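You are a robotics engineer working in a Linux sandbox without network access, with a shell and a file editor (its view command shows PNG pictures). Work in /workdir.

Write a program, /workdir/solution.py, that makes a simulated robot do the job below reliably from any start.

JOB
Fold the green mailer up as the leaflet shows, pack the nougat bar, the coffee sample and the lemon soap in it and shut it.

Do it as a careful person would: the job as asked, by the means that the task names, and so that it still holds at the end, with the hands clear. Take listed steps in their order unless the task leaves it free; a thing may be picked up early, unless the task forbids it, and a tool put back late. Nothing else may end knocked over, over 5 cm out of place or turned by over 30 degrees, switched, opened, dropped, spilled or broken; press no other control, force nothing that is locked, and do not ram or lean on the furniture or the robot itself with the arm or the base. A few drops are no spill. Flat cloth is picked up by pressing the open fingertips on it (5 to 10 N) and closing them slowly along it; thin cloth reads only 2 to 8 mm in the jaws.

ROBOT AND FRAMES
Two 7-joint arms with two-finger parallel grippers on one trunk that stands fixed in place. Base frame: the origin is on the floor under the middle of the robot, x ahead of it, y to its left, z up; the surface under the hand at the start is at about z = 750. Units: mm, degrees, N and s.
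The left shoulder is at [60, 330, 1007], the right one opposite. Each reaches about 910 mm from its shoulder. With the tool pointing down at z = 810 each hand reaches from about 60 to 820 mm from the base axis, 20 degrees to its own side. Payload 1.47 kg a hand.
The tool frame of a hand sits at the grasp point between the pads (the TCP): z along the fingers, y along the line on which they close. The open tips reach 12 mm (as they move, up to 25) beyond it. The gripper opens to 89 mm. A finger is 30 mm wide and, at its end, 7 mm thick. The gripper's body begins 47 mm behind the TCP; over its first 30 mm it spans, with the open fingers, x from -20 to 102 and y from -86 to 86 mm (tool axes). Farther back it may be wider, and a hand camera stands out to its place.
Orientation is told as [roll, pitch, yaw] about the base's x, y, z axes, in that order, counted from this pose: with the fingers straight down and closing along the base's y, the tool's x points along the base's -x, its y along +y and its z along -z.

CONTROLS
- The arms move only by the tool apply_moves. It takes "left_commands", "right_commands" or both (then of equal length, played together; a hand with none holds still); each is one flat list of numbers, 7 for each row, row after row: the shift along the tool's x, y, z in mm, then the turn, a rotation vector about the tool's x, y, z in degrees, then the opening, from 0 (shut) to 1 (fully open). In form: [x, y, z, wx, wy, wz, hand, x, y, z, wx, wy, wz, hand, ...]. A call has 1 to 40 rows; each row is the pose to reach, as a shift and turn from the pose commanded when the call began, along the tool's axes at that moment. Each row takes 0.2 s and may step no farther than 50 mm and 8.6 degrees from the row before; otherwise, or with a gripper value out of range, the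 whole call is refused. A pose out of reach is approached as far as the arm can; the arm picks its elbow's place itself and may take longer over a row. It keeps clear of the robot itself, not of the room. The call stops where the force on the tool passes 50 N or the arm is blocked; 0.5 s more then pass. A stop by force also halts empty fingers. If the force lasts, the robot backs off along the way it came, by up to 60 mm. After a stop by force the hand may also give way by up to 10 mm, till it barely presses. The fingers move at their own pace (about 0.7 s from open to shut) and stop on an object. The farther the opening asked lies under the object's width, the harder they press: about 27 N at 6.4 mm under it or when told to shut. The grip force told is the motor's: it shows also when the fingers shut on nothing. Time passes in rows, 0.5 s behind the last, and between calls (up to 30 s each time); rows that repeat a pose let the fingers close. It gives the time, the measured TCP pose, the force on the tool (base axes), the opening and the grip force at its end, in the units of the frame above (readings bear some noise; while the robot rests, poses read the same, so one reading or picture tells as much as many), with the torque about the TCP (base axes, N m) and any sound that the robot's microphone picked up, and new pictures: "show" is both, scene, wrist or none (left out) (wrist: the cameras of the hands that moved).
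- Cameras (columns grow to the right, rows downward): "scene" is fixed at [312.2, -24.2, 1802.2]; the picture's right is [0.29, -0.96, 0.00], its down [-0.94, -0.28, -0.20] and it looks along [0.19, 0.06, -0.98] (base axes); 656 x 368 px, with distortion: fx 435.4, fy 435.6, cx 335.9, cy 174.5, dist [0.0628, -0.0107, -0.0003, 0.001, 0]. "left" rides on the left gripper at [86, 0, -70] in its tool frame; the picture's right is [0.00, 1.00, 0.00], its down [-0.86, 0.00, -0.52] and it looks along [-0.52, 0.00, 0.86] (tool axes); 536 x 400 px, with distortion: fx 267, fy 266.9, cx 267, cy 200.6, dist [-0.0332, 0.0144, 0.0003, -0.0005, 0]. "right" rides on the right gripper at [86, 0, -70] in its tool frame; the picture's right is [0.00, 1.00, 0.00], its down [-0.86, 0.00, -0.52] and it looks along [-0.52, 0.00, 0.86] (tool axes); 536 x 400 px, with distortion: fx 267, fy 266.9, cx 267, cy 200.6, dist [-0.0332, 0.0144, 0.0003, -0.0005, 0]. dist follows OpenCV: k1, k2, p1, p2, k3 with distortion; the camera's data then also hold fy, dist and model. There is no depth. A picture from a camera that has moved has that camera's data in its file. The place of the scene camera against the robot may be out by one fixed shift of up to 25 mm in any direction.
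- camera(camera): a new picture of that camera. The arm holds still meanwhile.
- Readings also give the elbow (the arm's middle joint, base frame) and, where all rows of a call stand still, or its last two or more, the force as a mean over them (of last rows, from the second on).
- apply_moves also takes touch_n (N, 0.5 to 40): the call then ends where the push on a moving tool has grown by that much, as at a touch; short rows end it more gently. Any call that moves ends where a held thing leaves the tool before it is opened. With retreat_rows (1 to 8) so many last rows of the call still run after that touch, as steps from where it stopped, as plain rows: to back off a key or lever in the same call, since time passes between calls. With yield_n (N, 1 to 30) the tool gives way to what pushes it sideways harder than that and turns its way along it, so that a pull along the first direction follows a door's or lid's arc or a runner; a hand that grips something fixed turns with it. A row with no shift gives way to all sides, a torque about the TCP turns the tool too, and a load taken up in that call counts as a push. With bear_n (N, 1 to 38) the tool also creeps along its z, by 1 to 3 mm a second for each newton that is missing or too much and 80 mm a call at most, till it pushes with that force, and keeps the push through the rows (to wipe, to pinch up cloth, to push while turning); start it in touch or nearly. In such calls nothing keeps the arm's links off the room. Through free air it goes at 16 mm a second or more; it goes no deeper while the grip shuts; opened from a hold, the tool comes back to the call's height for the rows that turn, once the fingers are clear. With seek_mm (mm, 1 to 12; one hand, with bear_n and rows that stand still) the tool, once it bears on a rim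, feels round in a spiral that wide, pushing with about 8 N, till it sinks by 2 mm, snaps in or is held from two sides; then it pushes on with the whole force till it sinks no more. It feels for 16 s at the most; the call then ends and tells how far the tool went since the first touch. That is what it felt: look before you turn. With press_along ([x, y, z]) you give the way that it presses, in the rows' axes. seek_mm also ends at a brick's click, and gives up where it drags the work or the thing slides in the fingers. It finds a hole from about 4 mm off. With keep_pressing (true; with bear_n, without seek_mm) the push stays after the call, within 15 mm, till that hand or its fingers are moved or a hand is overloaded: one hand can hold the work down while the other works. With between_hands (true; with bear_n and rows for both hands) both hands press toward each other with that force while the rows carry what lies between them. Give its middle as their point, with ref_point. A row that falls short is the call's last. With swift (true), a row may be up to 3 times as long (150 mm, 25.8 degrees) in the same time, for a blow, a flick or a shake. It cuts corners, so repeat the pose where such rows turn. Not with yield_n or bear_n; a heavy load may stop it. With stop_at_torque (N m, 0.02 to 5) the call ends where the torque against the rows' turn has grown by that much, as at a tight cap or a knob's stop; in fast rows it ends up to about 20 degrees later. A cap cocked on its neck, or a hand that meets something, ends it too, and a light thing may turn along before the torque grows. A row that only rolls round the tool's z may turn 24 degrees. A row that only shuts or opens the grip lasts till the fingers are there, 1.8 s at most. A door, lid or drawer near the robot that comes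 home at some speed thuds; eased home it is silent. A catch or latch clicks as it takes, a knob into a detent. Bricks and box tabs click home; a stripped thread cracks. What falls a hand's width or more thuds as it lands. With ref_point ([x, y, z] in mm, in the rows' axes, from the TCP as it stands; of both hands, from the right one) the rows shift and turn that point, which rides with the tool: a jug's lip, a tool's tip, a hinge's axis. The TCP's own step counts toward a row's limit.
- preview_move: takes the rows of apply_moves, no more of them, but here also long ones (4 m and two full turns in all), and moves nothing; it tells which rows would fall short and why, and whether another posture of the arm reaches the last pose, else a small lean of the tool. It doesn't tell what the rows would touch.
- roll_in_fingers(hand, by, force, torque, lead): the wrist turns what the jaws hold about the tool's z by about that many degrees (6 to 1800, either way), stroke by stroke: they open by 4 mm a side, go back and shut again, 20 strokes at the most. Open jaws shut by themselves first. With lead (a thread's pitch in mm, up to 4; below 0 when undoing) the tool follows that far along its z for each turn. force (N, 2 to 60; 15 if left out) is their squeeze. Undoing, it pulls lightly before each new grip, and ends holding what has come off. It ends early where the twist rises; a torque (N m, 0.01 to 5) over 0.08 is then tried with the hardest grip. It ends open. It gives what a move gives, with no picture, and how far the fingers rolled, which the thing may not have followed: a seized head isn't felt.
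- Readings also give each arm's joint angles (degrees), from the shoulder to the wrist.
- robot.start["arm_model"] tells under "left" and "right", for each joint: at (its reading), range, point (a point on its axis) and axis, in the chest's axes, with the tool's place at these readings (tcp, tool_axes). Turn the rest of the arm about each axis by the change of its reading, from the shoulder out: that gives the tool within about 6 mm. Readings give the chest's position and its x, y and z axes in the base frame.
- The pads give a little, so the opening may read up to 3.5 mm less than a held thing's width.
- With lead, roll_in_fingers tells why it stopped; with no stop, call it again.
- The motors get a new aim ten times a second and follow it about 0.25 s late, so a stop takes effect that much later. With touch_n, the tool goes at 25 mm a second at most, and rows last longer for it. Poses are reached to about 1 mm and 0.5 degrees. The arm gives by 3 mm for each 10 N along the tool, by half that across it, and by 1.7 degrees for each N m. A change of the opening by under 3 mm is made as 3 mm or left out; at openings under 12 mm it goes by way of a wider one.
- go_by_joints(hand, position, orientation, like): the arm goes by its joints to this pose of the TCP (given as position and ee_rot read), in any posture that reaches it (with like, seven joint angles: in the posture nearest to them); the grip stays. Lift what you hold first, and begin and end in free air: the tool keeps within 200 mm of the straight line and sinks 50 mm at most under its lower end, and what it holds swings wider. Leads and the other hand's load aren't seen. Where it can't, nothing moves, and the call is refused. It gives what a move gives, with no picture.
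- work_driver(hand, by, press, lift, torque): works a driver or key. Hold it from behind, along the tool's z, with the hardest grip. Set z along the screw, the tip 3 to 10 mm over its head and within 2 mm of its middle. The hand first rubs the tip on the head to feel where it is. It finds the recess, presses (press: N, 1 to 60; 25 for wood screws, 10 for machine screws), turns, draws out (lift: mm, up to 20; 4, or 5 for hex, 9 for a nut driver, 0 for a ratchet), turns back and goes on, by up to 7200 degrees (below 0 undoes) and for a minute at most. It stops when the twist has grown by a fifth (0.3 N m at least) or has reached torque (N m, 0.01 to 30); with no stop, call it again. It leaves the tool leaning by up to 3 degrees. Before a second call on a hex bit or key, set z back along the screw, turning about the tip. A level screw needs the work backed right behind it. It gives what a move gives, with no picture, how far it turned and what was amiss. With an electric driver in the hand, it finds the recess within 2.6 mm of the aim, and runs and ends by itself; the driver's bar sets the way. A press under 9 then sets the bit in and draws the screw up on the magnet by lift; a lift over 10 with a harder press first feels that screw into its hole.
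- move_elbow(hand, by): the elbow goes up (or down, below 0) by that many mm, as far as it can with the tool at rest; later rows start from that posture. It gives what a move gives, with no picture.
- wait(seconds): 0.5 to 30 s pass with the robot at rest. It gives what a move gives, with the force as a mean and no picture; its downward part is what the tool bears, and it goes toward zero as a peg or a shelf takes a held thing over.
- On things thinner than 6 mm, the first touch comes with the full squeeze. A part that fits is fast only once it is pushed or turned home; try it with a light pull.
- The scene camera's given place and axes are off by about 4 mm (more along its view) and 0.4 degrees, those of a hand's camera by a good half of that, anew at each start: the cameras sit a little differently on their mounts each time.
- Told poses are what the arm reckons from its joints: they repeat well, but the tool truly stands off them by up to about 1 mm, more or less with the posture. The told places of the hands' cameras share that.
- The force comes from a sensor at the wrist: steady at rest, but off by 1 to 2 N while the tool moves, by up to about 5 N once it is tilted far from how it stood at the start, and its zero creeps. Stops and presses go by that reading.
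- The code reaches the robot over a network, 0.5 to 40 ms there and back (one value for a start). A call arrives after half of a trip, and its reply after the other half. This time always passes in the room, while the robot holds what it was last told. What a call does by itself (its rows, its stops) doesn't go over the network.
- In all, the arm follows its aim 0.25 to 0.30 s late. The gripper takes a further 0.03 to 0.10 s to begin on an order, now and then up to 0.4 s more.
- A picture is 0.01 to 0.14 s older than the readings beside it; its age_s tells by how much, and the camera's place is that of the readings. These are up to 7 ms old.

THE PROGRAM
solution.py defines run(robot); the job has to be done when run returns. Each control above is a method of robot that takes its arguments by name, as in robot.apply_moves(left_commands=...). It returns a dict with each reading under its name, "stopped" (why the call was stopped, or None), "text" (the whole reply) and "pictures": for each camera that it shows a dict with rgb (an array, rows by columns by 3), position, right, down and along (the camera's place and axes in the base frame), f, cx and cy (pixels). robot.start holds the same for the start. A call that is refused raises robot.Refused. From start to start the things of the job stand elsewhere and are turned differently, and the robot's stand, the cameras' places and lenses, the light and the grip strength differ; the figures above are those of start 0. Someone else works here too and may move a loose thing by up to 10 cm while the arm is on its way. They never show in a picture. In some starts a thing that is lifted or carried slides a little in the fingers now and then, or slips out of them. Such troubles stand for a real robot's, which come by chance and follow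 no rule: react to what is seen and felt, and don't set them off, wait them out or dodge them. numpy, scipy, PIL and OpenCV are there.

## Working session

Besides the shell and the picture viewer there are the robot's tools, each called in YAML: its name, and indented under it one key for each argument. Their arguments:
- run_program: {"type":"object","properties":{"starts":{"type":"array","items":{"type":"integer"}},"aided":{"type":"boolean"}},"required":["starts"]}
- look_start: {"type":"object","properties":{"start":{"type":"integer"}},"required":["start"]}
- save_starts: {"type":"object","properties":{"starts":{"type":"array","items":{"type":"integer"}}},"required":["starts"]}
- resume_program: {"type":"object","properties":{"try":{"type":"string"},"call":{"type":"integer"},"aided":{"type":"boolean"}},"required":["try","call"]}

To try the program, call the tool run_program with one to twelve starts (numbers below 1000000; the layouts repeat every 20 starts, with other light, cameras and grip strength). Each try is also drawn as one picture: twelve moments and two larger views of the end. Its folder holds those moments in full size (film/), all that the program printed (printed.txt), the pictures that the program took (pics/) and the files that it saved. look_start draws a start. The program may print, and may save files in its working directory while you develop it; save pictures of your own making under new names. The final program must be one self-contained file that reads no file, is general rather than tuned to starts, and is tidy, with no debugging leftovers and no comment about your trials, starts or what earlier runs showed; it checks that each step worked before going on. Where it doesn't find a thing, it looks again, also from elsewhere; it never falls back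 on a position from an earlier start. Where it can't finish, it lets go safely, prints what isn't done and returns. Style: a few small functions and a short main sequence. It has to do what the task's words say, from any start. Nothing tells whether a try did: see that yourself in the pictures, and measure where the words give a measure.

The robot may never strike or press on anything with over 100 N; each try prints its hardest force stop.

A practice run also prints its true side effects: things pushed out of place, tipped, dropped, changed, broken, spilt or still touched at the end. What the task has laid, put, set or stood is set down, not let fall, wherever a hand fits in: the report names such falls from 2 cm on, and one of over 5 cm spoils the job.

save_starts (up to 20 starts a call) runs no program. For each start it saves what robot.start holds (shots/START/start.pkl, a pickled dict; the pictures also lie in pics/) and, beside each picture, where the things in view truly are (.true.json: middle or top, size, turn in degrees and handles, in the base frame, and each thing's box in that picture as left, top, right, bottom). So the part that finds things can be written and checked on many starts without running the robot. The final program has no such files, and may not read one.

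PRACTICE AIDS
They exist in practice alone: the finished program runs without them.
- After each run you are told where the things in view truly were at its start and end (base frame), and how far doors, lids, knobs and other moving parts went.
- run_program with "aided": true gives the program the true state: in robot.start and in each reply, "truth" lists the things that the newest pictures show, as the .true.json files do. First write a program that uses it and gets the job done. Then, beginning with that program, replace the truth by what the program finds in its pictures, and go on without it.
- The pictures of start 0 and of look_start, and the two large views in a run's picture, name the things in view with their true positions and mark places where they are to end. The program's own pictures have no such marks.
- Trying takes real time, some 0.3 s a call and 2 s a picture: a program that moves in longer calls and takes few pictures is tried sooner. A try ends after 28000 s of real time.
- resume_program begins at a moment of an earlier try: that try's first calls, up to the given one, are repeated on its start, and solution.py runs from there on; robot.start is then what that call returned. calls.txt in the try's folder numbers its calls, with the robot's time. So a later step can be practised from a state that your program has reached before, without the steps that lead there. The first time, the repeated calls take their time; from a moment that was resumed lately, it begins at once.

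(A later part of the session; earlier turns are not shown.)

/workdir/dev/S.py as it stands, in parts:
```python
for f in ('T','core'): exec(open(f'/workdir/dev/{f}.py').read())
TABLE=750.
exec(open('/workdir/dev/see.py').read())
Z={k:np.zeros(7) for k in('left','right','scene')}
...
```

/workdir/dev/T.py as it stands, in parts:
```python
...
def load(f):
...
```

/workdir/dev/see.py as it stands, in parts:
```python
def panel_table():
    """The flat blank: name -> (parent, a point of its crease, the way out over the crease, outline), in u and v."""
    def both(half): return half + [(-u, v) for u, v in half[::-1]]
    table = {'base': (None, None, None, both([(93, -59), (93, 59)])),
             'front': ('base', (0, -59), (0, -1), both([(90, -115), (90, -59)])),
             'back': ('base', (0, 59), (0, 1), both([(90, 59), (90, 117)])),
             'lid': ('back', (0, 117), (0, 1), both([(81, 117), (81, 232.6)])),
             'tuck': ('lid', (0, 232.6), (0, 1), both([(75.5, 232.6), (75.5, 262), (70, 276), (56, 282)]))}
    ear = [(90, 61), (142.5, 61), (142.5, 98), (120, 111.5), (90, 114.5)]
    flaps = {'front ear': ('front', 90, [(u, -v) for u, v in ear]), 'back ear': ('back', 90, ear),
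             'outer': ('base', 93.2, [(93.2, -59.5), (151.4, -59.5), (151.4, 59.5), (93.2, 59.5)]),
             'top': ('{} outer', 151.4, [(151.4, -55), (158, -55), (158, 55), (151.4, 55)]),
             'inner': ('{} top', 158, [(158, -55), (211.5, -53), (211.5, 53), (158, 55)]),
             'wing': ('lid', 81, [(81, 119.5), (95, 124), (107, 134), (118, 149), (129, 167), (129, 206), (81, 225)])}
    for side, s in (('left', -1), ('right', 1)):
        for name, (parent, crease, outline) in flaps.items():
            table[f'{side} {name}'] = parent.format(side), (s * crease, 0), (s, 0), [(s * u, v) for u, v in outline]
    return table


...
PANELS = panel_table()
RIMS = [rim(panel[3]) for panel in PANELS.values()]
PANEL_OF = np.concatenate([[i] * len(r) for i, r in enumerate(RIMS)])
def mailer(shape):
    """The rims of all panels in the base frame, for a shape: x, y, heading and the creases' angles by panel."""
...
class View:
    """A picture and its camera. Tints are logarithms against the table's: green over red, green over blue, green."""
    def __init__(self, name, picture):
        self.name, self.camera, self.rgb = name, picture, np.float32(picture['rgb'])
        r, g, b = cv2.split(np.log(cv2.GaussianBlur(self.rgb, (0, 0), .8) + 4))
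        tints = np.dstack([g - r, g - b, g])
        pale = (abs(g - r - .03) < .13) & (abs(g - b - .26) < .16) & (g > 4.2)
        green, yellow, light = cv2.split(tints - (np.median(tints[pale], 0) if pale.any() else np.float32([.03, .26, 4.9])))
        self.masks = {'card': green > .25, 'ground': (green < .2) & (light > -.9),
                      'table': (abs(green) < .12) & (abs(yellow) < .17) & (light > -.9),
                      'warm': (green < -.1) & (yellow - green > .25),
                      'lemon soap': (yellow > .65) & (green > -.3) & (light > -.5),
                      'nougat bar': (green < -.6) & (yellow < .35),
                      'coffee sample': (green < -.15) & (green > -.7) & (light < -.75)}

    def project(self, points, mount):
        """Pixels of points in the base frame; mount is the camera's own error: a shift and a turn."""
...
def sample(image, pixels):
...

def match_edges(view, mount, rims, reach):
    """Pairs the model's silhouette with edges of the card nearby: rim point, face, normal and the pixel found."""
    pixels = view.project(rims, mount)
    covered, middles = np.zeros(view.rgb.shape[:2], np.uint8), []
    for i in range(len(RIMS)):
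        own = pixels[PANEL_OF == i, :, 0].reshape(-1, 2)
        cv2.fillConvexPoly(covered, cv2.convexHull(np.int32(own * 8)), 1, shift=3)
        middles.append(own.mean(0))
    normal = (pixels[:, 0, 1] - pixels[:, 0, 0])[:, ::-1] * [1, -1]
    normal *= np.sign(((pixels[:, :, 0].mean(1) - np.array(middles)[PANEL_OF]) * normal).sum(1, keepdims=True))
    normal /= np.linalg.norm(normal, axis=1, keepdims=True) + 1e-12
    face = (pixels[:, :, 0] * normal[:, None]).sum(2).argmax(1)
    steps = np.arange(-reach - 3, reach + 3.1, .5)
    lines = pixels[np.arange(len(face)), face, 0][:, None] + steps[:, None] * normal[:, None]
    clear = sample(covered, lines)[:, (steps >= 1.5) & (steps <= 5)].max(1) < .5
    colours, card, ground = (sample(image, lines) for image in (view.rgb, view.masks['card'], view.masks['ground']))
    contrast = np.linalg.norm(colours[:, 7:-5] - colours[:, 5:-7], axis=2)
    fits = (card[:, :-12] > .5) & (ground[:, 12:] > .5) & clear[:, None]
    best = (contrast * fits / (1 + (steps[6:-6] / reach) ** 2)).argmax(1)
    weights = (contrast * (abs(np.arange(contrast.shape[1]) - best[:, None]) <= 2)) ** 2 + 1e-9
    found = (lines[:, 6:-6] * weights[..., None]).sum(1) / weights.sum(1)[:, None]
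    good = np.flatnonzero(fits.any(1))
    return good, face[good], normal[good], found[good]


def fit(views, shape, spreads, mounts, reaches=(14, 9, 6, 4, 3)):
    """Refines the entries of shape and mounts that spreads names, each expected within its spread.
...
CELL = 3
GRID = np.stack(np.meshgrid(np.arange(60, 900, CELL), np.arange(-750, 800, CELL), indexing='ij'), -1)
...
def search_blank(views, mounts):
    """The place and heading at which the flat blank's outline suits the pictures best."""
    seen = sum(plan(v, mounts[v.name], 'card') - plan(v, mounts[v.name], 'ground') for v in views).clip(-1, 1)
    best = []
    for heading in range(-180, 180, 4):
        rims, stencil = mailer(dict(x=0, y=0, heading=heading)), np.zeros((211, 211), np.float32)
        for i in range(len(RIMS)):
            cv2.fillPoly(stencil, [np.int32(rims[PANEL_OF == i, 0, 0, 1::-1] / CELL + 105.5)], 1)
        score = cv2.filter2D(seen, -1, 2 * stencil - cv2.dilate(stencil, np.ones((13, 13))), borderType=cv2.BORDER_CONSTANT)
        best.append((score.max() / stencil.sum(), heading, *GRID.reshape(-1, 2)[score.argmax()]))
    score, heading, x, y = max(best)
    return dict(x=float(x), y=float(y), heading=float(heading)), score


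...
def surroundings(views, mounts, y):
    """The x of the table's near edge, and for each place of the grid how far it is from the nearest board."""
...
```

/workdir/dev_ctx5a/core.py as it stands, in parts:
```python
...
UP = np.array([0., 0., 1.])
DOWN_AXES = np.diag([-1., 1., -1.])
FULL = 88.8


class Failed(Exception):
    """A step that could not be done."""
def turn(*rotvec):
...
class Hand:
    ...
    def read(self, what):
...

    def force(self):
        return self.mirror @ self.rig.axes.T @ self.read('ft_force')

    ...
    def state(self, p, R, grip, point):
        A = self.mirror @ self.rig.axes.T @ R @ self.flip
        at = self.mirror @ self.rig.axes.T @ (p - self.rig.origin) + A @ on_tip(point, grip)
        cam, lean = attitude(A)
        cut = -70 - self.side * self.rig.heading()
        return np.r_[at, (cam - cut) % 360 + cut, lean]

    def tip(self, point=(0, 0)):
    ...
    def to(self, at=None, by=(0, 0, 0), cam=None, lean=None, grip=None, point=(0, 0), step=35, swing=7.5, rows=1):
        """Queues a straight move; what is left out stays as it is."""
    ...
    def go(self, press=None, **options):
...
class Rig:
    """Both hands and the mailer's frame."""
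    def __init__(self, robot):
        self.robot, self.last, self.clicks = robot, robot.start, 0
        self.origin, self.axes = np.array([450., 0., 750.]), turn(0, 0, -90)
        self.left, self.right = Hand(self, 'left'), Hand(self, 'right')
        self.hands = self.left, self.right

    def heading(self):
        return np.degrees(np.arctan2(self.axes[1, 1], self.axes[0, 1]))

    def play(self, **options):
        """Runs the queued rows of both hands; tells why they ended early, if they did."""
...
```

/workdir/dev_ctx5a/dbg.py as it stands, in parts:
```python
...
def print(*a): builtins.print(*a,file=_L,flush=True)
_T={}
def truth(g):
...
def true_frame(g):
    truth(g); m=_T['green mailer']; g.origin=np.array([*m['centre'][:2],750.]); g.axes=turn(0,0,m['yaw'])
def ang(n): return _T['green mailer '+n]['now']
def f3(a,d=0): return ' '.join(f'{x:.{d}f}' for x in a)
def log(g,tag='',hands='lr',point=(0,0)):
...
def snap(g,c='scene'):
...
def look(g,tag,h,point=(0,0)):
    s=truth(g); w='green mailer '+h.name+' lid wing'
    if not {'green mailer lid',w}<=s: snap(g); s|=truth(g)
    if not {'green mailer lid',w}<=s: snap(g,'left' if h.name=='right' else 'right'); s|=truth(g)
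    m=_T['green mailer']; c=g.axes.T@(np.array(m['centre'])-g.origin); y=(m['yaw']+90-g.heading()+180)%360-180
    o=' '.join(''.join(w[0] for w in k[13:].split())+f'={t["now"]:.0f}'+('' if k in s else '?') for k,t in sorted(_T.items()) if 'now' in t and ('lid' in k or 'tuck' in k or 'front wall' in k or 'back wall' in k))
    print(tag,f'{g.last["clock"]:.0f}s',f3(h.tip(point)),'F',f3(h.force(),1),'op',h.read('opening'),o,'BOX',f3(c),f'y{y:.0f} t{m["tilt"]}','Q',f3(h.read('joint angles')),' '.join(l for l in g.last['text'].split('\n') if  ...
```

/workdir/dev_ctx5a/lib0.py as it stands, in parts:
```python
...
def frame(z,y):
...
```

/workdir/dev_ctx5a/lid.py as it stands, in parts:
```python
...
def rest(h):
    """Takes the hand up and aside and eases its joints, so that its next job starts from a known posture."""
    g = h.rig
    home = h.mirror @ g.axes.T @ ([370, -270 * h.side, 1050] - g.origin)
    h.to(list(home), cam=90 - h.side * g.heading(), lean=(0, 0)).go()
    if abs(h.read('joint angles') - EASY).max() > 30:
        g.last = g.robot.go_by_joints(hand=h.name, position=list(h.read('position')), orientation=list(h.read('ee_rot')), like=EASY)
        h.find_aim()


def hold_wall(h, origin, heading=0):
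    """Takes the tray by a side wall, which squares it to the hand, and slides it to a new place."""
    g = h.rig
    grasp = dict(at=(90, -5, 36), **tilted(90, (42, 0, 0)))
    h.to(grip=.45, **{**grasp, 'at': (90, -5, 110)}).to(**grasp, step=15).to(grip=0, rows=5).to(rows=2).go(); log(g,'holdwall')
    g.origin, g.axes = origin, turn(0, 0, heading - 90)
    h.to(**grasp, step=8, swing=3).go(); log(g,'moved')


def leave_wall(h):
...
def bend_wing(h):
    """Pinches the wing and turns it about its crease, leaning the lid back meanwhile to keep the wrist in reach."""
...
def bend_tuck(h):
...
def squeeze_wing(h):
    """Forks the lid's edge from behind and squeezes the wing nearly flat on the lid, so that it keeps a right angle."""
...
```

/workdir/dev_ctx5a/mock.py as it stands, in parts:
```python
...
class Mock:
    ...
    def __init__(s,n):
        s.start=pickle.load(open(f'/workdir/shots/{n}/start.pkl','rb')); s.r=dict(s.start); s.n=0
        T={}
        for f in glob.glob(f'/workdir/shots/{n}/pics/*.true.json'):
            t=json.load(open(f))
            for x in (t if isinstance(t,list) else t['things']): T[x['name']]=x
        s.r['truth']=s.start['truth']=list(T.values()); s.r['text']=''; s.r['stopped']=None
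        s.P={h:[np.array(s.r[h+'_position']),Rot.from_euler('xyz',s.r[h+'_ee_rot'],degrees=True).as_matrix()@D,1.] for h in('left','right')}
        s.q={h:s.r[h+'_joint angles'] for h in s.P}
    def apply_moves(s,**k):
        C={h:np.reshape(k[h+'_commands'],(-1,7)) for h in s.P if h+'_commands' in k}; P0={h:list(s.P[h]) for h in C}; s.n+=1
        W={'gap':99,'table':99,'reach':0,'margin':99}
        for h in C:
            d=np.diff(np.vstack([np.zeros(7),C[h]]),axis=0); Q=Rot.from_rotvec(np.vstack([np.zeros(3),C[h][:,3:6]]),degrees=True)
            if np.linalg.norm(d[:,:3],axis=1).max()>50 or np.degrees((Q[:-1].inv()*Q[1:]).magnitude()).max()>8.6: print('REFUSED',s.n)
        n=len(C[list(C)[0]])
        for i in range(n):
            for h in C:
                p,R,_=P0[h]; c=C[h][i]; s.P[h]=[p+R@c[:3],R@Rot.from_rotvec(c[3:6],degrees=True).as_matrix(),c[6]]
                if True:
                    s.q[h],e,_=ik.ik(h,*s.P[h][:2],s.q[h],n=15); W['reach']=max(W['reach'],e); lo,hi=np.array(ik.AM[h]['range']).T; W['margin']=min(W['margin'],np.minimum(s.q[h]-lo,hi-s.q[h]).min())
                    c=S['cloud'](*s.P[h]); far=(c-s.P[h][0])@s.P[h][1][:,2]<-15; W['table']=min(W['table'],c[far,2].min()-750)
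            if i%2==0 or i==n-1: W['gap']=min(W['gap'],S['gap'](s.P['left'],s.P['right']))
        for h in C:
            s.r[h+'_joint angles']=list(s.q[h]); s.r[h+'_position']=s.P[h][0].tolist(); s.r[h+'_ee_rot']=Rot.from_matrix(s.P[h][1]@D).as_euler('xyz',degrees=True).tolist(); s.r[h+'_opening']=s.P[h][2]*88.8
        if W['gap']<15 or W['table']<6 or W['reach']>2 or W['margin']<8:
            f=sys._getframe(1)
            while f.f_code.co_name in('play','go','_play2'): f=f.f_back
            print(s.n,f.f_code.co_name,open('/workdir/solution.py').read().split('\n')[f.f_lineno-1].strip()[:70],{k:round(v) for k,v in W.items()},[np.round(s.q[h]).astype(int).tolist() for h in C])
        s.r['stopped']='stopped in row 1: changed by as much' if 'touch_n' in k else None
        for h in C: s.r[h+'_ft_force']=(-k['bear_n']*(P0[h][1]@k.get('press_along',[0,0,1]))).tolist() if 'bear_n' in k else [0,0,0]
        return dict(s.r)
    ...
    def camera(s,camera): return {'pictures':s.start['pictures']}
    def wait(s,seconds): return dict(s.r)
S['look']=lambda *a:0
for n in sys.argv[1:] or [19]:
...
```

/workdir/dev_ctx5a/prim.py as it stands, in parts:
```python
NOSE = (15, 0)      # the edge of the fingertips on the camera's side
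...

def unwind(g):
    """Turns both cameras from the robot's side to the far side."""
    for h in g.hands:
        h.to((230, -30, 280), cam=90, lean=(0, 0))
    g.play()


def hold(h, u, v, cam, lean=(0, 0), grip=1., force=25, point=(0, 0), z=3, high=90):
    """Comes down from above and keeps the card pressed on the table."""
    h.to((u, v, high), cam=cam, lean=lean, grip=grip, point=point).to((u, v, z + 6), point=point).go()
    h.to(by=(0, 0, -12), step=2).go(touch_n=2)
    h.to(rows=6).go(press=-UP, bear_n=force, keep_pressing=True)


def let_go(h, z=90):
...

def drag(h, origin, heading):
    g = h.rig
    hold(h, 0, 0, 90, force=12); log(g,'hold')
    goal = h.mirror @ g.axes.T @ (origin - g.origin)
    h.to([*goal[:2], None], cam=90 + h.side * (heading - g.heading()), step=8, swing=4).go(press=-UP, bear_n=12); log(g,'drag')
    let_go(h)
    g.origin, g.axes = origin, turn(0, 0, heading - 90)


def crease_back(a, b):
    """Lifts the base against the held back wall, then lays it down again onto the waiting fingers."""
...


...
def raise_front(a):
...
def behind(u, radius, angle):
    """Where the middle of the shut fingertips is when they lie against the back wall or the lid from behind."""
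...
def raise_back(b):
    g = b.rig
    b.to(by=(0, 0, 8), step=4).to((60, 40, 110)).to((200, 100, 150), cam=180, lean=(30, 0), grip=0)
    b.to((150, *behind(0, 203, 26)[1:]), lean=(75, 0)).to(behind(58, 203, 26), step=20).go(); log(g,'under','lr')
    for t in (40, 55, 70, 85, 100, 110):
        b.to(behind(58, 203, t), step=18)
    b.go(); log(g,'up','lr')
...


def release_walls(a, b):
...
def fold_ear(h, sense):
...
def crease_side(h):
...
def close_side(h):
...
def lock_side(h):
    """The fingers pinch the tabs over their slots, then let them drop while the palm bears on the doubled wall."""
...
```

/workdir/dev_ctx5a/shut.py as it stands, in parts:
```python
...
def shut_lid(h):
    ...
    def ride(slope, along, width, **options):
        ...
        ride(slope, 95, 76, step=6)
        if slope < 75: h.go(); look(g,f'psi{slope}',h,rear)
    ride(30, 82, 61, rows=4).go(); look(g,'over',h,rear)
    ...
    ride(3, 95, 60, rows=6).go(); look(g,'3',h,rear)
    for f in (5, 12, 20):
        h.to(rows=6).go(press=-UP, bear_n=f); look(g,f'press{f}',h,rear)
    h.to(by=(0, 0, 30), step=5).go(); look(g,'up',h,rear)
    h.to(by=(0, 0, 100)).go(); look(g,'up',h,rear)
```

```bash
cd /workdir
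python3 - <<'E'
s=open('dev/core.py').read()
s=s.replace("FULL = 88.8\n","FULL = 88.8\nTABLE = 750.\n")
s=s.replace("""        self.origin, self.axes = np.array([450., 0., 750.]), turn(0, 0, -90)
""","""        self.shape = dict(x=450., y=0., heading=0.)
        self.mounts = {name: np.r_[np.zeros(6), .5] for name in ('left', 'right', 'scene')}
""")
s=s.replace("""    def heading(self):
        return np.degrees(np.arctan2(self.axes[1, 1], self.axes[0, 1]))
""","""    @property
    def origin(self):
        return np.array([self.shape['x'], self.shape['y'], TABLE])

    @property
    def axes(self):
        return turn(0, 0, self.shape['heading'] - 90)

    def view(self, camera):
        return View(camera, self.robot.camera(camera=camera)['pictures'][camera])
""")
s=s.replace("self.rig.heading()","self.rig.shape['heading']")
s=s.replace("""    def force(self):
""","""    def own(self, x, y, z=TABLE):
        \"\"\"A point of the base frame in this hand's frame.\"\"\"
        return self.mirror @ self.rig.axes.T @ ([x, y, z] - self.rig.origin)

    def force(self):
""")
open('dev/core.py','w').write(s)

s=open('dev/see.py').read()
s=s.replace("""'table': (abs(green) < .12) & (abs(yellow) < .17) & (light > -.9),""","""'table': (abs(green) < .12) & (abs(yellow - .04) < .16) & (light > -.9),""")
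s=s.replace("""def match_edges(view, mount, rims, reach):
    \"\"\"Pairs the model's silhouette with edges of the card nearby: rim point, face, normal and the pixel found.\"\"\"
    pixels = view.project(rims, mount)
    covered, middles = np.zeros(view.rgb.shape[:2], np.uint8), []
    for i in range(len(RIMS)):
        own = pixels[PANEL_OF == i, :, 0].reshape(-1, 2)
        cv2.fillConvexPoly(covered, cv2.convexHull(np.int32(own * 8)), 1, shift=3)
        middles.append(own.mean(0))
""","""def silhouette(view, pixels):
    covered = np.zeros(view.rgb.shape[:2], np.uint8)
    for i in range(len(RIMS)):
        cv2.fillConvexPoly(covered, cv2.convexHull(np.int32(pixels[PANEL_OF == i, :, 0].reshape(-1, 2) * 8)), 1, shift=3)
    return covered


def overlap(views, shape, mounts):
    \"\"\"How many pixels of card the model covers, and how many of table or board.\"\"\"
    rims = mailer(shape)[:, :, :1]
    covers = [silhouette(v, v.project(rims, mounts[v.name])) > 0 for v in views]
    return [sum(np.count_nonzero(c & v.masks[kind]) for v, c in zip(views, covers)) for kind in ('card', 'bare')]


def scan(views, shape, spreads, mounts):
    \"\"\"Tries each loose entry of the shape in turn over its range and keeps what covers the card best.\"\"\"
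    best = dict(shape)
    for span in (2.4, 1.2, .6):
        for name, spread in spreads.items():
            def merit(value):
                card, bare = overlap(views, {**best, name: value}, mounts)
                return card - bare - 25 * ((value - shape.get(name, 0)) / spread) ** 2
            best[name] = max(best.get(name, 0) + spread * np.linspace(-span, span, 7), key=merit)
    return best


def match_edges(view, mount, rims, reach):
    \"\"\"Pairs the model's silhouette with edges of the card nearby: rim point, face, normal and the pixel found.\"\"\"
    pixels = view.project(rims, mount)
    covered = silhouette(view, pixels)
    middles = [pixels[PANEL_OF == i, :, 0].mean((0, 1)) for i in range(len(RIMS))]
""")
s=s.replace("""light < -.75)}
""","""light < -.75)}
        self.masks['bare'] = self.masks['table'] | self.masks['warm']
""")
open('dev/see.py','w').write(s)

for f in('prim','lid','shut'):
    s=open(f'dev/{f}.py').read()
    s=s.replace("g.heading()","g.shape['heading']")
    s=s.replace("g.origin, g.axes = origin, turn(0, 0, heading - 90)\n    h.to(**grasp, step=8","g.shape.update(x=x, y=y, heading=0)\n    h.to(**grasp, step=8").replace("def hold_wall(h, origin, heading=0)","def hold_wall(h, x, y)")
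    if f=='prim':
        a=s.index('def unwind'); b=s.index('def hold('); s=s[:a]+s[b:]
        a=s.index('def drag'); b=s.index('def crease_back'); s=s[:a]+s[b:]
        s=s.replace("""b.to(by=(0, 0, 8), step=4).to((60, 40, 110)).to((200, 100, 150), cam=180, lean=(30, 0), grip=0)
""","""b.to(by=(0, 0, 8), step=4).to((60, 40, 110))
    observe(b, front=(150, 12), back=(25, 12), lid=(0, 8))
    b.to((200, 100, 150), cam=180, lean=(30, 0), grip=0)
""")
    if f=='lid':
        s=s.replace("""home = h.mirror @ g.axes.T @ ([370, -270 * h.side, 1050] - g.origin)""","""home = h.own(370, -h.side * max(270, 230 - h.side * g.shape['y']), 1050)""")
    if f=='shut':
        s=s.replace("""    for f in (5, 12, 20):
        h.to(rows=6).go(press=-UP, bear_n=f); look(g,f'press{f}',h,rear)
""","""    ride(-1, 95, 60, step=1.5).to(rows=3).go(); look(g,'home',h,rear)
""").replace("if slope < 75: h.go()","if slope in (55, 30): h.go()")
    open(f'dev/{f}.py','w').write(s)

s=open('dev/dbg.py').read()
s=s.replace("g.heading()","g.shape['heading']").replace("g.origin=np.array([*m['centre'][:2],750.]); g.axes=turn(0,0,m['yaw'])","g.shape.update(x=m['centre'][0],y=m['centre'][1],heading=(m['yaw']+270)%360-180)")
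s=s.replace("""    if not {'green mailer lid',w}<=s: snap(g); s|=truth(g)
    if not {'green mailer lid',w}<=s: snap(g,'left' if h.name=='right' else 'right'); s|=truth(g)
""","    if not _T: return\n").replace(",'Q',f3(h.read('joint angles'))","")
s+='''
def _view(g,c): return View(c,snap(g,c)['pictures'][c])
Rig.view=_view
def short(k): return ''.join(w[0] for w in k.split())
TN={'front':'front wall','back':'back wall','tuck':'tuck flap'}
for _s in('left','right'): TN.update({_s+' outer':_s+' outer wall',_s+' inner':_s+' inner wall',_s+' top':_s+' wall top',_s+' wing':_s+' lid wing'})
def seen(g,tag,doubt,count,ratio):
    m=_T.get('green mailer'); s=g.shape; o=f'SEE {tag} {g.last["clock"]:.0f}s n{count} r{ratio:.3f} at {s["x"]:.0f} {s["y"]:.0f} {s["heading"]:.1f}'
    if m: o+=f' err {s["x"]-m["centre"][0]:.1f} {s["y"]-m["centre"][1]:.1f} {(s["heading"]-m["yaw"]+90)%360-180:.1f}'
    o+=f' sd {doubt["x"]:.1f} {doubt["y"]:.1f} |'
    for k in doubt:
        if k in PANELS:
            t=_T.get('green mailer '+TN.get(k,k)); o+=f' {short(k)}={s[k]:.0f}~{doubt[k]:.0f}'+(f'({t["now"]:.0f})' if t else '')
    print(o); _SH.append((g.last['clock'],dict(s),dict(g.mounts))); import pickle; pickle.dump(_SH,open('shapes.pkl','wb'))
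_SH=[]
'''
open('dev/dbg.py','w').write(s)
E
cat > dev/flow.py <<'E'


POSE = dict(x=6, y=6, heading=3)
MOUNT = np.array([2, 2, 2.5, .2, .2, .2, .3])


def locate(g, views, spreads):
    """Updates the mailer's shape from these views; tells whether the model then suits them."""
    for pose in (POSE, dict(x=40, y=40, heading=8)):
        loose = {**pose, **spreads}
        shape, doubt, count = fit(views, scan(views, g.shape, loose, g.mounts), loose, g.mounts, (8, 5, 4, 3))
        card, bare = overlap(views, shape, g.mounts)
        if count > 40 and bare < .04 * card:
            g.shape = {k: v for k, v in shape.items() if k not in g.mounts}; seen(g,'+'.join(v.name[0] for v in views),doubt,count,bare/card)
            return True
        print('poor',count,card,bare)
    return False


def observe(*hands, **expected):
    """Looks at the mailer from the sides. Creases named get an expected angle and spread and are measured."""
    g = hands[0].rig
    expected = {name.replace('_', ' '): value for name, value in expected.items()}
    g.shape.update({name: angle for name, (angle, _) in expected.items()})
    for place in ((175, 10, 210), (215, -30, 290)):
        for h in hands:
            h.to((max(h.tip()[0], 110), None, 200)).to(place, cam=15, lean=(0, 0), grip=1)
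        g.play()
        if locate(g, [g.view(h.name) for h in hands], {name: spread for name, (_, spread) in expected.items()}):
            return
    raise Failed('the mailer is not seen as expected')


def survey(g):
    """Finds the flat blank, tunes the hands' cameras on it and maps what lies around it."""
    views = [View(name, picture) for name, picture in g.robot.start['pictures'].items()]
    for _ in range(3):
        found, score = search_blank(views, g.mounts)
        g.shape = dict(x=found['x'], y=found['y'], heading=0) if score > .5 else dict(x=450, y=0, heading=0)
        views = []
        for u, v, cam in ((225, 30, 265), (225, 120, 90), (170, 30, 10)):
            for h in g.hands:
                h.to((u, v, 270), cam=cam, lean=(0, 0), grip=1)
            g.play()
            views += [g.view(h.name) for h in g.hands]
        found, score = search_blank(views, g.mounts)
        shape, doubt, count = fit(views, found, dict(POSE, left=MOUNT, right=MOUNT), g.mounts)
        if all(bare < .04 * card for card, bare in (overlap([v], shape, shape) for v in views)):
            g.mounts = {name: shape.pop(name) for name in g.mounts}
            g.shape = shape; seen(g,'survey',doubt,count,0); print(g.mounts['left'].round(2),g.mounts['right'].round(2))
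            g.edge, g.room = surroundings(views, g.mounts, shape['y'])
            return
        print('poor survey',[overlap([v], shape, shape) for v in views])
    raise Failed('the flat mailer is not found')


def crowding(g, pose, points, margin):
    """How badly points of the flat blank, at this x, y and heading, press on the boards or on what stands behind."""
    places = points @ turn(0, 0, pose[2] - 90)[:2, :2].T + pose[:2]
    room = sample(g.room, (places[None, :, ::-1] - GRID[0, 0, ::-1]) / CELL)[0]
    return (np.maximum(margin - np.minimum(room, g.edge + 470 + margin / 2 - places[:, 0]), 0) ** 2).sum()


OUTLINE = np.concatenate(RIMS)[::2, 0, 0, :2]
ELBOW_ROOM = np.array([(u, v) for u in (-255, -235, 235, 255) for v in range(-40, 41, 10)])


def choose_spot(g):
    """Near the table's edge, square to it, with room for the hands beside both side flaps."""
    spots = [np.array([g.edge + 148, y, 0]) for y in g.shape['y'] + np.arange(-130, 131, 4)]
    return min(spots, key=lambda s: crowding(g, s, np.vstack([OUTLINE, ELBOW_ROOM]), 50) + .05 * s[1] ** 2)


def drag(g, goal):
    """Presses on the base and slides the mailer to a spot, by a way that bends round the boards."""
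    start = np.array([g.shape[k] for k in POSE])
    k = np.linspace(0, 1, 13)[1:, None]
    ways = [start + k * (goal - start) + np.sin(np.pi * k) * (x, y, t * start[2])
            for x in range(-45, 31, 15) for y in range(-45, 46, 15) for t in (-.3, 0, .3)]
    way = min(ways, key=lambda w: sum(crowding(g, p, OUTLINE, 20) for p in w) + np.square(np.diff(w, axis=0)).sum())
    h, other = g.hands if start[1] > 0 else g.hands[::-1]
    cam = 100 + h.side * start[2] / 2
    other.to(list(other.own(goal[0], goal[1] - other.side * 300, 1020)))
    h.to((0, 0, 200), cam=cam - h.side * start[2]).go()
    hold(h, 0, 0, cam - h.side * start[2], force=18); log(g,'hold')
    for x, y, heading in way:
        h.to([*h.own(x, y)[:2], None], cam=cam - h.side * start[2] + h.side * (heading - start[2]), step=8, swing=4)
    h.go(press=-UP, bear_n=18)
    g.shape.update(zip(POSE, goal)); log(g,'drag')
    let_go(h)


def place_blank(g):
    goal = choose_spot(g); print('edge',g.edge,'goal',goal)
    for _ in range(4):
        if (abs([g.shape[k] for k in POSE] - goal) < (6, 8, 2)).all():
            return
        drag(g, goal)
        observe(*g.hands)
    raise Failed('the mailer does not slide into place')


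def sided(h, **expected):
    return {f'{h.name}_{name}': value for name, value in expected.items()}


def fold_side(h):
    g = h.rig
    fold_ear(h, -1)
    fold_ear(h, 1)
    observe(h, **sided(h, front_ear=(80, 12), back_ear=(80, 12)), front=(g.shape['front'], 3), back=(g.shape['back'], 3), lid=(g.shape['lid'], 4))
    crease_side(h)
    observe(h, **sided(h, top=(10, 10), inner=(40, 12)))
    h.to((240, 16, 120))
    close_side(h)
    lock_side(h)
    g.shape.update({f'{h.name} {name}': 90 for name in ('outer', 'top', 'inner', 'front ear', 'back ear')}, front=90, back=90)


def fold_tray(g):
    L, R = g.hands
    R.to((150, -100, 150), cam=90)
    L.to((100, 60, 150), cam=90).go()
    crease_back(R, L)
    raise_front(R)
    raise_back(L)
    release_walls(R, L)
    observe(L, R, front=(88, 8), back=(88, 8), lid=(-10, 12), **{f'{s}_{e}_ear': (-20, 15) for s in ('left', 'right') for e in ('front', 'back')})
    hold(L, 58, -4, 0, lean=(10, 0), grip=.4, point=NOSE, high=130, force=30); log(g,'hold')
    observe(R)
    fold_side(R)
    let_go(L, 110)
    observe(L, lid=(g.shape['lid'], 8))
    fold_side(L)
    for h in g.hands:
        h.to(by=(0, 0, 10), grip=.35, step=4).to(by=(0, -10, 70)).to((150, -40, 160))
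    g.play()
    observe(L, R, lid=(g.shape['lid'], 10))


def fold_lid(g):
    L, R = g.hands
    x, y = max(400, g.edge + 80), g.shape['y']
    rest(L); rest(R)
    for h, other in ((R, L), (L, R)):
        hold_wall(other, x, y)
        bend_wing(h)
        squeeze_wing(h)
        g.shape[h.name + ' wing'] = 98
        if h is L:
            rest(h)
            bend_tuck(h)
        rest(h)
        leave_wall(other)
        rest(other)
    observe(L, R, lid=(-35, 10), tuck=(64, 10), left_wing=(98, 10), right_wing=(98, 10))
E
cat > dev/e14.py <<'E'
def main(robot):
    g=Rig(robot); L,R=g.hands; truth(g)
    try:
        survey(g); place_blank(g); fold_tray(g); fold_lid(g)
    except Failed as e: print('FAILED',e)
E
python3 - <<'E'
s=open('/workdir/dev/mock.py').read()
s=s.replace("S['look']=lambda *a:0","""S['look']=S['log']=S['tabs']=S['print']=lambda *a:0
import cv2
B=pickle.load(open('/workdir/v/boards.pkl','rb')); LAY=pickle.load(open('/workdir/v/lay.pkl','rb')); F0=pickle.load(open('/workdir/v/fit0.pkl','rb'))
def survey(g):
    n=g.robot.k; g.shape=dict(x=F0[n]['x'],y=F0[n]['y'],heading=0); g.edge=B[n][0]
    m=np.ones(S['GRID'].shape[:2],np.uint8)
    for P in B[n][1]: cv2.fillPoly(m,[np.int32((P-S['GRID'][0,0])[:,::-1]/3)],0)
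    g.room=g.robot.room=3*cv2.distanceTransform(m,cv2.DIST_L2,5)
    for u, v, cam in ((225, 30, 265), (225, 120, 90), (170, 30, 10)):
        for h in g.hands: h.to((u, v, 270), cam=cam, lean=(0, 0), grip=1)
        g.play()
    g.shape['heading']=F0[n]['heading']
S['survey']=survey; S['locate']=lambda *a:True; S['Rig'].view=lambda *a:0
def lock(h): h.to((91,16,19),grip=.25).go()
S['lock_side']=lock
_le=S['lift_edge']""").replace("s.r=dict(s.start); s.n=0","s.r=dict(s.start); s.n=0; s.k=int(n); s.room=None")
s=s.replace("W={'gap':99,","W={'board':99,'gap':99,").replace("W['table']=min(W['table'],c[far,2].min()-750)","""W['table']=min(W['table'],c[far,2].min()-750)
                    if s.room is not None:
                        j=np.int32((c[:,:2]-(60,-750))/3).clip(0,(279,516)); d=s.room[j[:,0],j[:,1]]; W['board']=min(W['board'],np.hypot(d,np.maximum(0,c[:,2]-778)).min())""").replace("if W['gap']<15 or","if W['board']<6 or W['gap']<10 or").replace("W['margin']<8","W['margin']<3")
s=s.replace("{k:round(v) for k,v in W.items()}","{k:round(v) for k,v in W.items() if (v>2 if k=='reach' else v<{'gap':10,'margin':3}.get(k,6))}").replace(".strip()[:70]",".strip()[:40]")
open('/workdir/dev/mock.py','w').write(s)
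E
dev/B see prim lid shut flow e14 && time python3 dev/mock.py 19 13 11 | cut -c1-210
```

```text
60 release_walls g.play(); log(g,'off') {'reach': 97, 'margin': 2} [[5, -16, 9, 140, 15, 54, 5], [173, 2, -98, 146, 135, -35, -64]]
61 observe g.play() {'reach': 115, 'margin': 1} [[-5, -18, 27, 132, 9, 64, 92], [153, -21, -116, 102, 159, -69, -62]]
66 fold_ear h.go(); log(g,'ear',h.name[0]) {'margin': 1} [[157, -35, -125, 120, 163, -32, -52]]
70 fold_ear h.go(); log(g,'ear',h.name[0]) {'margin': 2} [[173, -19, -126, 146, 66, -18, 62]]
73 lift_edge h.to([*start[:2], 60], cam=cam + 7, lean {'margin': 0} [[174, -1, -161, 153, -1, 26, -83]]
74 lift_edge h.to(by=(0, 0, -11), step=2).go(touch_n= {'margin': 1} [[174, -3, -161, 153, -3, 24, -82]]
75 lift_edge h.to(rows=3).go(press=d, bear_n=push) {'margin': 1} [[174, -3, -161, 153, -3, 24, -82]]
76 lift_edge h.to(by=13 * UP, lean=list(roll), point= {'margin': 1} [[173, 2, -161, 163, -16, 7, -70]]
77 lift_edge h.to(cam=cam, point=FIRST, swing=3).to(c {'margin': 3} [[171, 3, -159, 164, -15, 6, -56]]
78 crease_side h.to(by=(-4, 0, 8), lean=(0, 0), point=S {'margin': 1} [[174, -1, -160, 153, -1, 26, -69]]
79 crease_side h.go(); log(g,f'fold{t}',h.name[0],NOSE) {'margin': 0} [[175, 4, -152, 148, 4, 36, -70]]
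80 crease_side h.to((185, 0, 36), point=NOSE, step=10). {'margin': 1} [[171, 12, -158, 151, 7, 40, -83]]
84 close_side if i in (0,3,6,9): h.go(); log(g,f'{oute {'margin': 0} [[124, 4, -88, 152, 174, 21, -125]]
85 close_side if i in (0,3,6,9): h.go(); log(g,f'{oute {'margin': 0} [[114, 35, -64, 133, 175, -9, -115]]
86 close_side h.to((91, 16, 26), grip=24 / FULL, rows= {'margin': 0} [[114, 35, -65, 134, 175, -8, -115]]
87 lock def force(self): {'margin': 0} [[113, 36, -63, 134, 175, -7, -114]]
108 close_side if i in (0,3,6,9): h.go(); log(g,f'{oute {'margin': 2} [[118, 10, -78, 150, 173, 20, -116]]
109 close_side if i in (0,3,6,9): h.go(); log(g,f'{oute {'margin': 1} [[112, 37, -62, 130, 174, -11, -112]]
110 close_side h.to((91, 16, 26), grip=24 / FULL, rows= {'margin': 1} [[112, 37, -62, 131, 174, -10, -112]]
111 lock def force(self): {'margin': 1} [[112, 38, -61, 131, 174, -9, -112]]
112 fold_tray g.play() {'reach': 25, 'margin': 0} [[172, 25, -121, 142, 163, -28, -114], [160, 26, -112, 141, 164, -27, -115]]
113 observe g.play() {'reach': 39, 'margin': 0} [[165, -19, -129, 100, 164, -69, -65], [4, 13, 22, 101, 175, -67, -78]]
114 rest h.to(list(home), cam=90 - h.side * g.sha {'margin': 0} [[93, -10, -72, 104, 170, -79, -157]]
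115 rest h.to(list(home), cam=90 - h.side * g.sha {'margin': 0} [[-87, 10, 108, 104, 170, -79, -157]]
start 19 calls 151
2 survey """A point of the base frame in this han {'reach': 234, 'margin': 0} [[-175, -110, 13, 104, -2, 177, 173], [35, 15, 0, 87, 0, 78, 35]]
3 survey """A point of the base frame in this han {'reach': 212, 'margin': 0} [[-175, -116, 15, 117, -83, 177, 175], [48, 9, -2, 96, 0, 76, 126]]
4 drag h.to((0, 0, 200), cam=cam - h.side * sta {'reach': 144, 'margin': 0} [[-175, -116, -5, 115, -78, 177, 112], [44, -22, -6, 128, -2, 74, 119]]
5 hold h.to((u, v, high), cam=cam, lean=lean, g {'reach': 228, 'margin': 0} [[-175, -116, -25, 98, -116, 169, 78]]
6 hold h.to(by=(0, 0, -12), step=2).go(touch_n= {'reach': 236, 'margin': 0} [[-175, -116, -29, 91, -123, 164, 70]]
7 hold h.to(rows=6).go(press=-UP, bear_n=force, {'reach': 236, 'margin': 0} [[-175, -116, -29, 91, -123, 164, 70]]
8 drag h.go(press=-UP, bear_n=18) {'reach': 240, 'margin': 0} [[-175, -116, -40, 107, -98, 162, 79]]
9 let_go h.to(by=(0, 0, 8), step=4).to((None, Non {'reach': 230, 'margin': 0} [[-175, -116, -19, 116, -74, 172, 97]]
10 observe g.play() {'reach': 171, 'margin': 0} [[-175, -116, 11, 118, -80, 175, 171], [49, -2, 0, 119, 0, 64, 124]]
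11 fold_tray L.to((100, 60, 150), cam=90).go() {'reach': 162, 'margin': 0} [[-175, -116, -1, 116, -36, 175, 149], [58, -6, 4, 133, 1, 53, 62]]
12 hold h.to((u, v, high), cam=cam, lean=lean, g {'reach': 164, 'margin': 0} [[-175, -116, -23, 72, -136, 157, 47]]
13 hold h.to(by=(0, 0, -12), step=2).go(touch_n= {'reach': 169, 'margin': 0} [[-175, -116, -25, 69, -137, 155, 46]]
14 hold h.to(rows=6).go(press=-UP, bear_n=force, {'reach': 169, 'margin': 0} [[-175, -116, -25, 69, -137, 155, 46]]
24 let_go h.to(by=(0, 0, 8), step=4).to((None, Non {'reach': 167, 'margin': 0} [[-175, -116, -16, 86, -128, 167, 58]]
25 crease_back b.go(); log(g,'rock') {'reach': 224, 'margin': 0} [[-175, -116, -15, 107, -90, 178, 101]]
26 crease_back b.to((40, 12, 0), point=HEEL, step=3).go {'reach': 238, 'margin': 0} [[-175, -116, -19, 104, -99, 176, 93]]
27 crease_back b.to(rows=6).go(press=-UP, bear_n=30, ke {'reach': 238, 'margin': 0} [[-175, -116, -20, 104, -101, 175, 91]]
42 observe g.play() {'reach': 235, 'margin': 0} [[-175, -116, 12, 118, -76, 178, 175]]
43 raise_back b.to((150, *behind(0, 203, 26)[1:]), lea {'reach': 331, 'margin': 0} [[-161, -116, 41, 102, 89, 175, 175]]
44 raise_back b.go(); log(g,'up','lr') {'reach': 324, 'margin': 0} [[-133, -89, 76, 137, 70, 174, 170]]
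45 raise_back b.to((-45, *around(59, 1, 52, 110, 7)),  {'reach': 154, 'margin': 1} [[-131, -115, 38, 93, 50, 177, 174]]
46 raise_back b.go(); log(g,'back','lr') {'reach': 160, 'margin': 1} [[-128, -115, 40, 95, 48, 177, 174]]
47 flatten h.to(rows=6).go(press=np.array([0, -.45  {'reach': 160, 'margin': 1} [[-128, -115, 40, 95, 48, 177, 174]]
48 flatten h.to(rows=6).go(press=np.array([0, -.45  {'reach': 160, 'margin': 1} [[-128, -115, 40, 95, 48, 177, 174]]
49 flatten h.to(rows=6).go(press=np.array([0, -.45  {'reach': 160, 'margin': 1} [[-128, -115, 40, 95, 48, 177, 174]]
50 flatten h.to(rows=6).go(press=np.array([0, -.45  {'reach': 160, 'margin': 1} [[-128, -115, 40, 95, 48, 177, 174]]
51 flatten h.to(rows=6).go(press=np.array([0, -.45  {'reach': 160, 'margin': 1} [[-128, -115, 40, 95, 48, 177, 174]]
52 flatten h.to(rows=6).go(press=np.array([0, -.45  {'reach': 160, 'margin': 1} [[-128, -115, 40, 95, 48, 177, 174]]
53 flatten h.to(rows=6).go(press=np.array([0, -.45  {'reach': 160, 'margin': 1} [[-128, -115, 40, 95, 48, 177, 174]]
54 flatten h.to(rows=6).go(press=np.array([0, -.45  {'reach': 160, 'margin': 1} [[-128, -115, 40, 95, 48, 177, 174]]
55 flatten h.to(rows=6).go(press=np.array([0, -.45  {'reach': 160, 'margin': 1} [[-128, -115, 40, 95, 48, 177, 174]]
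56 flatten h.to(rows=6).go(press=np.array([0, -.45  {'reach': 160, 'margin': 1} [[-128, -115, 40, 95, 48, 177, 174]]
57 flatten h.to(rows=6).go(press=np.array([0, -.45  {'reach': 160, 'margin': 1} [[-128, -115, 40, 95, 48, 177, 174]]
58 flatten h.to(rows=6).go(press=np.array([0, -.45  {'reach': 160, 'margin': 1} [[-128, -115, 40, 95, 48, 177, 174]]
59 flatten h.to(rows=4).go(press=-UP, bear_n=16, ke {'reach': 160, 'margin': 1} [[-128, -115, 40, 95, 48, 177, 174]]
60 release_walls g.play(); log(g,'off') {'reach': 176, 'margin': 1} [[-168, -115, 26, 125, 3, 169, 174], [96, -16, -26, 148, -39, 37, 100]]
61 observe g.play() {'reach': 234, 'margin': 0} [[-168, -115, 17, 118, -82, 178, 174], [88, -3, -39, 119, -2, 64, 125]]
62 hold h.to((u, v, high), cam=cam, lean=lean, g {'reach': 258, 'margin': 0} [[-175, -115, -1, 106, -98, 178, 174]]
63 hold h.to(by=(0, 0, -12), step=2).go(touch_n= {'reach': 268, 'margin': 0} [[-175, -115, -4, 104, -99, 178, 174]]
64 hold h.to(rows=6).go(press=-UP, bear_n=force, {'reach': 268, 'margin': 0} [[-175, -115, -4, 104, -99, 178, 174]]
69 fold_ear h.go(); log(g,'ear',h.name[0]) {'board': 6} [[109, 33, -53, 128, 76, 27, 87]]
76 lift_edge h.to(by=13 * UP, lean=list(roll), point= {'margin': 0} [[175, -11, -133, 147, -46, 22, -13]]
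77 lift_edge h.to(cam=cam, point=FIRST, swing=3).to(c {'margin': 0} [[175, -10, -132, 148, -47, 22, 2]]
78 crease_side h.to(by=(-4, 0, 8), lean=(0, 0), point=S {'margin': 2} [[166, -17, -124, 141, -27, 32, -19]]
83 close_side if i in (0,3,6,9): h.go(); log(g,f'{oute {'margin': 2} [[145, 59, -74, 149, 173, 38, -45]]
84 close_side if i in (0,3,6,9): h.go(); log(g,f'{oute {'margin': 2} [[132, 51, -64, 127, 148, 8, -42]]
88 let_go h.to(by=(0, 0, 8), step=4).to((None, Non {'reach': 265, 'margin': 0} [[-175, -115, 3, 112, -96, 178, 174]]
89 observe g.play() {'reach': 156, 'margin': 0} [[-175, -115, 12, 117, -77, 178, 174]]
90 fold_ear h.go(); log(g,'ear',h.name[0]) {'reach': 325, 'margin': 0} [[-175, -115, 18, 105, -90, 178, 174]]
91 fold_ear h.go(); log(g,'ear',h.name[0]) {'reach': 272, 'margin': 0} [[-175, -115, 9, 98, -93, 178, 174]]
92 fold_ear h.to((180, sense * 18, 35)).go(); log(g, {'reach': 278, 'margin': 0} [[-175, -115, 33, 112, -83, 178, 174]]
93 fold_ear h.go(); log(g,'ear',h.name[0]) {'reach': 270, 'margin': 0} [[-160, -115, 37, 115, -175, 178, 95]]
94 fold_ear h.go(); log(g,'ear',h.name[0]) {'reach': 291, 'margin': 0} [[-33, -115, 148, 174, -175, 92, 67]]
95 fold_ear h.to((180, sense * 18, 35)).go(); log(g, {'reach': 181, 'margin': 0} [[-61, -115, 149, 174, -175, 113, 49]]
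96 observe g.play() {'reach': 319, 'margin': 0} [[-40, -115, 157, 174, -175, 84, 41]]
97 lift_edge h.to([*start[:2], 60], cam=cam + 7, lean {'reach': 312, 'margin': 0} [[-32, -115, 175, 174, -175, 91, -127]]
98 lift_edge h.to(by=(0, 0, -11), step=2).go(touch_n= {'reach': 164, 'margin': 0} [[-32, -115, 175, 174, -175, 92, -127]]
99 lift_edge h.to(rows=3).go(press=d, bear_n=push) {'reach': 157, 'margin': 0} [[-32, -115, 175, 174, -175, 92, -127]]
100 lift_edge h.to(by=13 * UP, lean=list(roll), point= {'reach': 152, 'margin': 0} [[-30, -115, 175, 174, -175, 85, -125]]
101 lift_edge h.to(cam=cam, point=FIRST, swing=3).to(c {'reach': 120, 'margin': 0} [[-31, -115, 175, 174, -175, 85, -112]]
102 crease_side h.to(by=(-4, 0, 8), lean=(0, 0), point=S {'reach': 163, 'margin': 0} [[-32, -115, 175, 174, -175, 92, -112]]
103 crease_side h.go(); log(g,f'fold{t}',h.name[0],NOSE) {'reach': 195, 'margin': 0} [[-20, -115, 175, 174, -175, 90, -108]]
104 crease_side h.to((185, 0, 36), point=NOSE, step=10). {'reach': 212, 'margin': 0} [[-32, -115, 175, 174, -175, 87, -120]]
105 observe g.play() {'reach': 319, 'margin': 0} [[-17, -115, 175, 174, -175, 76, 59]]
106 close_side if i in (0,3,6,9): h.go(); log(g,f'{oute {'reach': 298, 'margin': 0} [[-108, -115, 124, 175, -175, 150, -45]]
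107 close_side if i in (0,3,6,9): h.go(); log(g,f'{oute {'reach': 34, 'margin': 0} [[-108, -109, 121, 177, -175, 152, -39]]
108 close_side if i in (0,3,6,9): h.go(); log(g,f'{oute {'reach': 35, 'margin': 0} [[-53, -115, 134, 180, -175, 107, -23]]
109 close_side if i in (0,3,6,9): h.go(); log(g,f'{oute {'reach': 69, 'margin': 0} [[-14, -115, 166, 180, -175, 78, -15]]
110 close_side h.to((91, 16, 26), grip=24 / FULL, rows= {'reach': 68, 'margin': 0} [[-15, -115, 166, 180, -175, 79, -16]]
111 lock def force(self): {'reach': 63, 'margin': 0} [[-16, -115, 166, 180, -175, 79, -16]]
112 fold_tray g.play() {'reach': 169, 'margin': 0} [[-21, -115, 166, 180, -175, 69, -21], [92, 17, -12, 114, 135, -52, -70]]
113 observe g.play() {'reach': 285, 'margin': 0} [[-17, -115, 175, 180, -175, 86, 60], [41, 28, 12, 78, 174, -74, -52]]
114 rest h.to(list(home), cam=90 - h.side * g.sha {'reach': 359, 'margin': 0} [[-25, -115, 175, 180, -175, 76, -24]]
115 rest h.to(list(home), cam=90 - h.side * g.sha {'margin': 0} [[-85, 12, 107, 104, 169, -79, -156]]
116 hold_wall h.to(grip=.45, **{**grasp, 'at': (90, -5 {'reach': 82, 'margin': 1} [[-8, -12, 16, 180, -9, -21, 16]]
117 hold_wall h.to(**grasp, step=8, swing=3).go(); log {'reach': 76, 'margin': 1} [[-42, 27, 67, 179, 38, -64, -20]]
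122 bend_wing if bend in (40,90,120,140): h.go(); look {'reach': 842} [[47, 19, 76, 84, -68, 78, 109]]
123 bend_wing h.to(grip=.25, rows=3).to(**pose(80, 35, {'reach': 456} [[51, 67, -100, 0, 89, 112, 41]]
124 squeeze_wing h.to(**pose(47, -5, 0, 11), rows=4).to(r {'reach': 158} [[25, 90, 151, 0, -89, 104, -59]]
125 squeeze_wing h.to(**pose(47, -5, 0, 11), rows=4).to(r {'reach': 133} [[26, 89, 148, 0, -88, 99, -53]]
126 squeeze_wing h.to(**pose(50, -5, 0, 34), rows=4).to(* {'reach': 136} [[14, 90, 152, 0, -89, 117, -65]]
127 rest h.to(list(home), cam=90 - h.side * g.sha {'reach': 203} [[13, 45, 91, 0, -89, 154, 15]]
128 leave_wall h.to(grip=.4, rows=3).to(by=(0, 0, 45),  {'margin': 0} [[-98, 39, 121, 146, 123, -51, -119]]
start 13 calls 151
43 raise_back b.to((150, *behind(0, 203, 26)[1:]), lea {'reach': 19} [[-32, 92, 71, 44, 1, 76, -102]]
60 release_walls g.play(); log(g,'off') {'reach': 6} [[-43, 3, 36, 121, 10, 58, -12], [140, 68, -103, 139, 77, 62, -2]]
69 fold_ear h.go(); log(g,'ear',h.name[0]) {'board': 6} [[99, 71, -79, 111, 98, 69, 74]]
93 fold_ear h.go(); log(g,'ear',h.name[0]) {'board': 6} [[-33, 17, 40, 138, 25, 19, 73]]
109 close_side if i in (0,3,6,9): h.go(); log(g,f'{oute {'margin': 2} [[72, 22, -52, 133, 173, 2, -145]]
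110 close_side h.to((91, 16, 26), grip=24 / FULL, rows= {'margin': 2} [[71, 22, -51, 134, 172, 3, -145]]
111 lock def force(self): {'margin': 3} [[70, 23, -50, 134, 172, 4, -144]]
112 fold_tray g.play() {'margin': 2} [[173, 16, -163, 140, 171, -18, -161], [138, 60, -94, 136, 60, 33, 9]]
113 observe g.play() {'reach': 14, 'margin': 2} [[154, -32, -136, 81, 157, -76, -85], [95, 52, -91, 96, 52, 87, 75]]
114 rest h.to(list(home), cam=90 - h.side * g.sha {'margin': 0} [[71, -11, -69, 105, 170, -79, -175]]
122 bend_wing if bend in (40,90,120,140): h.go(); look {'reach': 18} [[60, 70, -27, 26, -4, 110, 79]]
123 bend_wing h.to(grip=.25, rows=3).to(**pose(80, 35, {'reach': 19} [[71, 4, -28, 120, -9, 37, 43]]
start 11 calls 151
real	0m20.257s
user	0m20.120s
sys	0m0.169s
```

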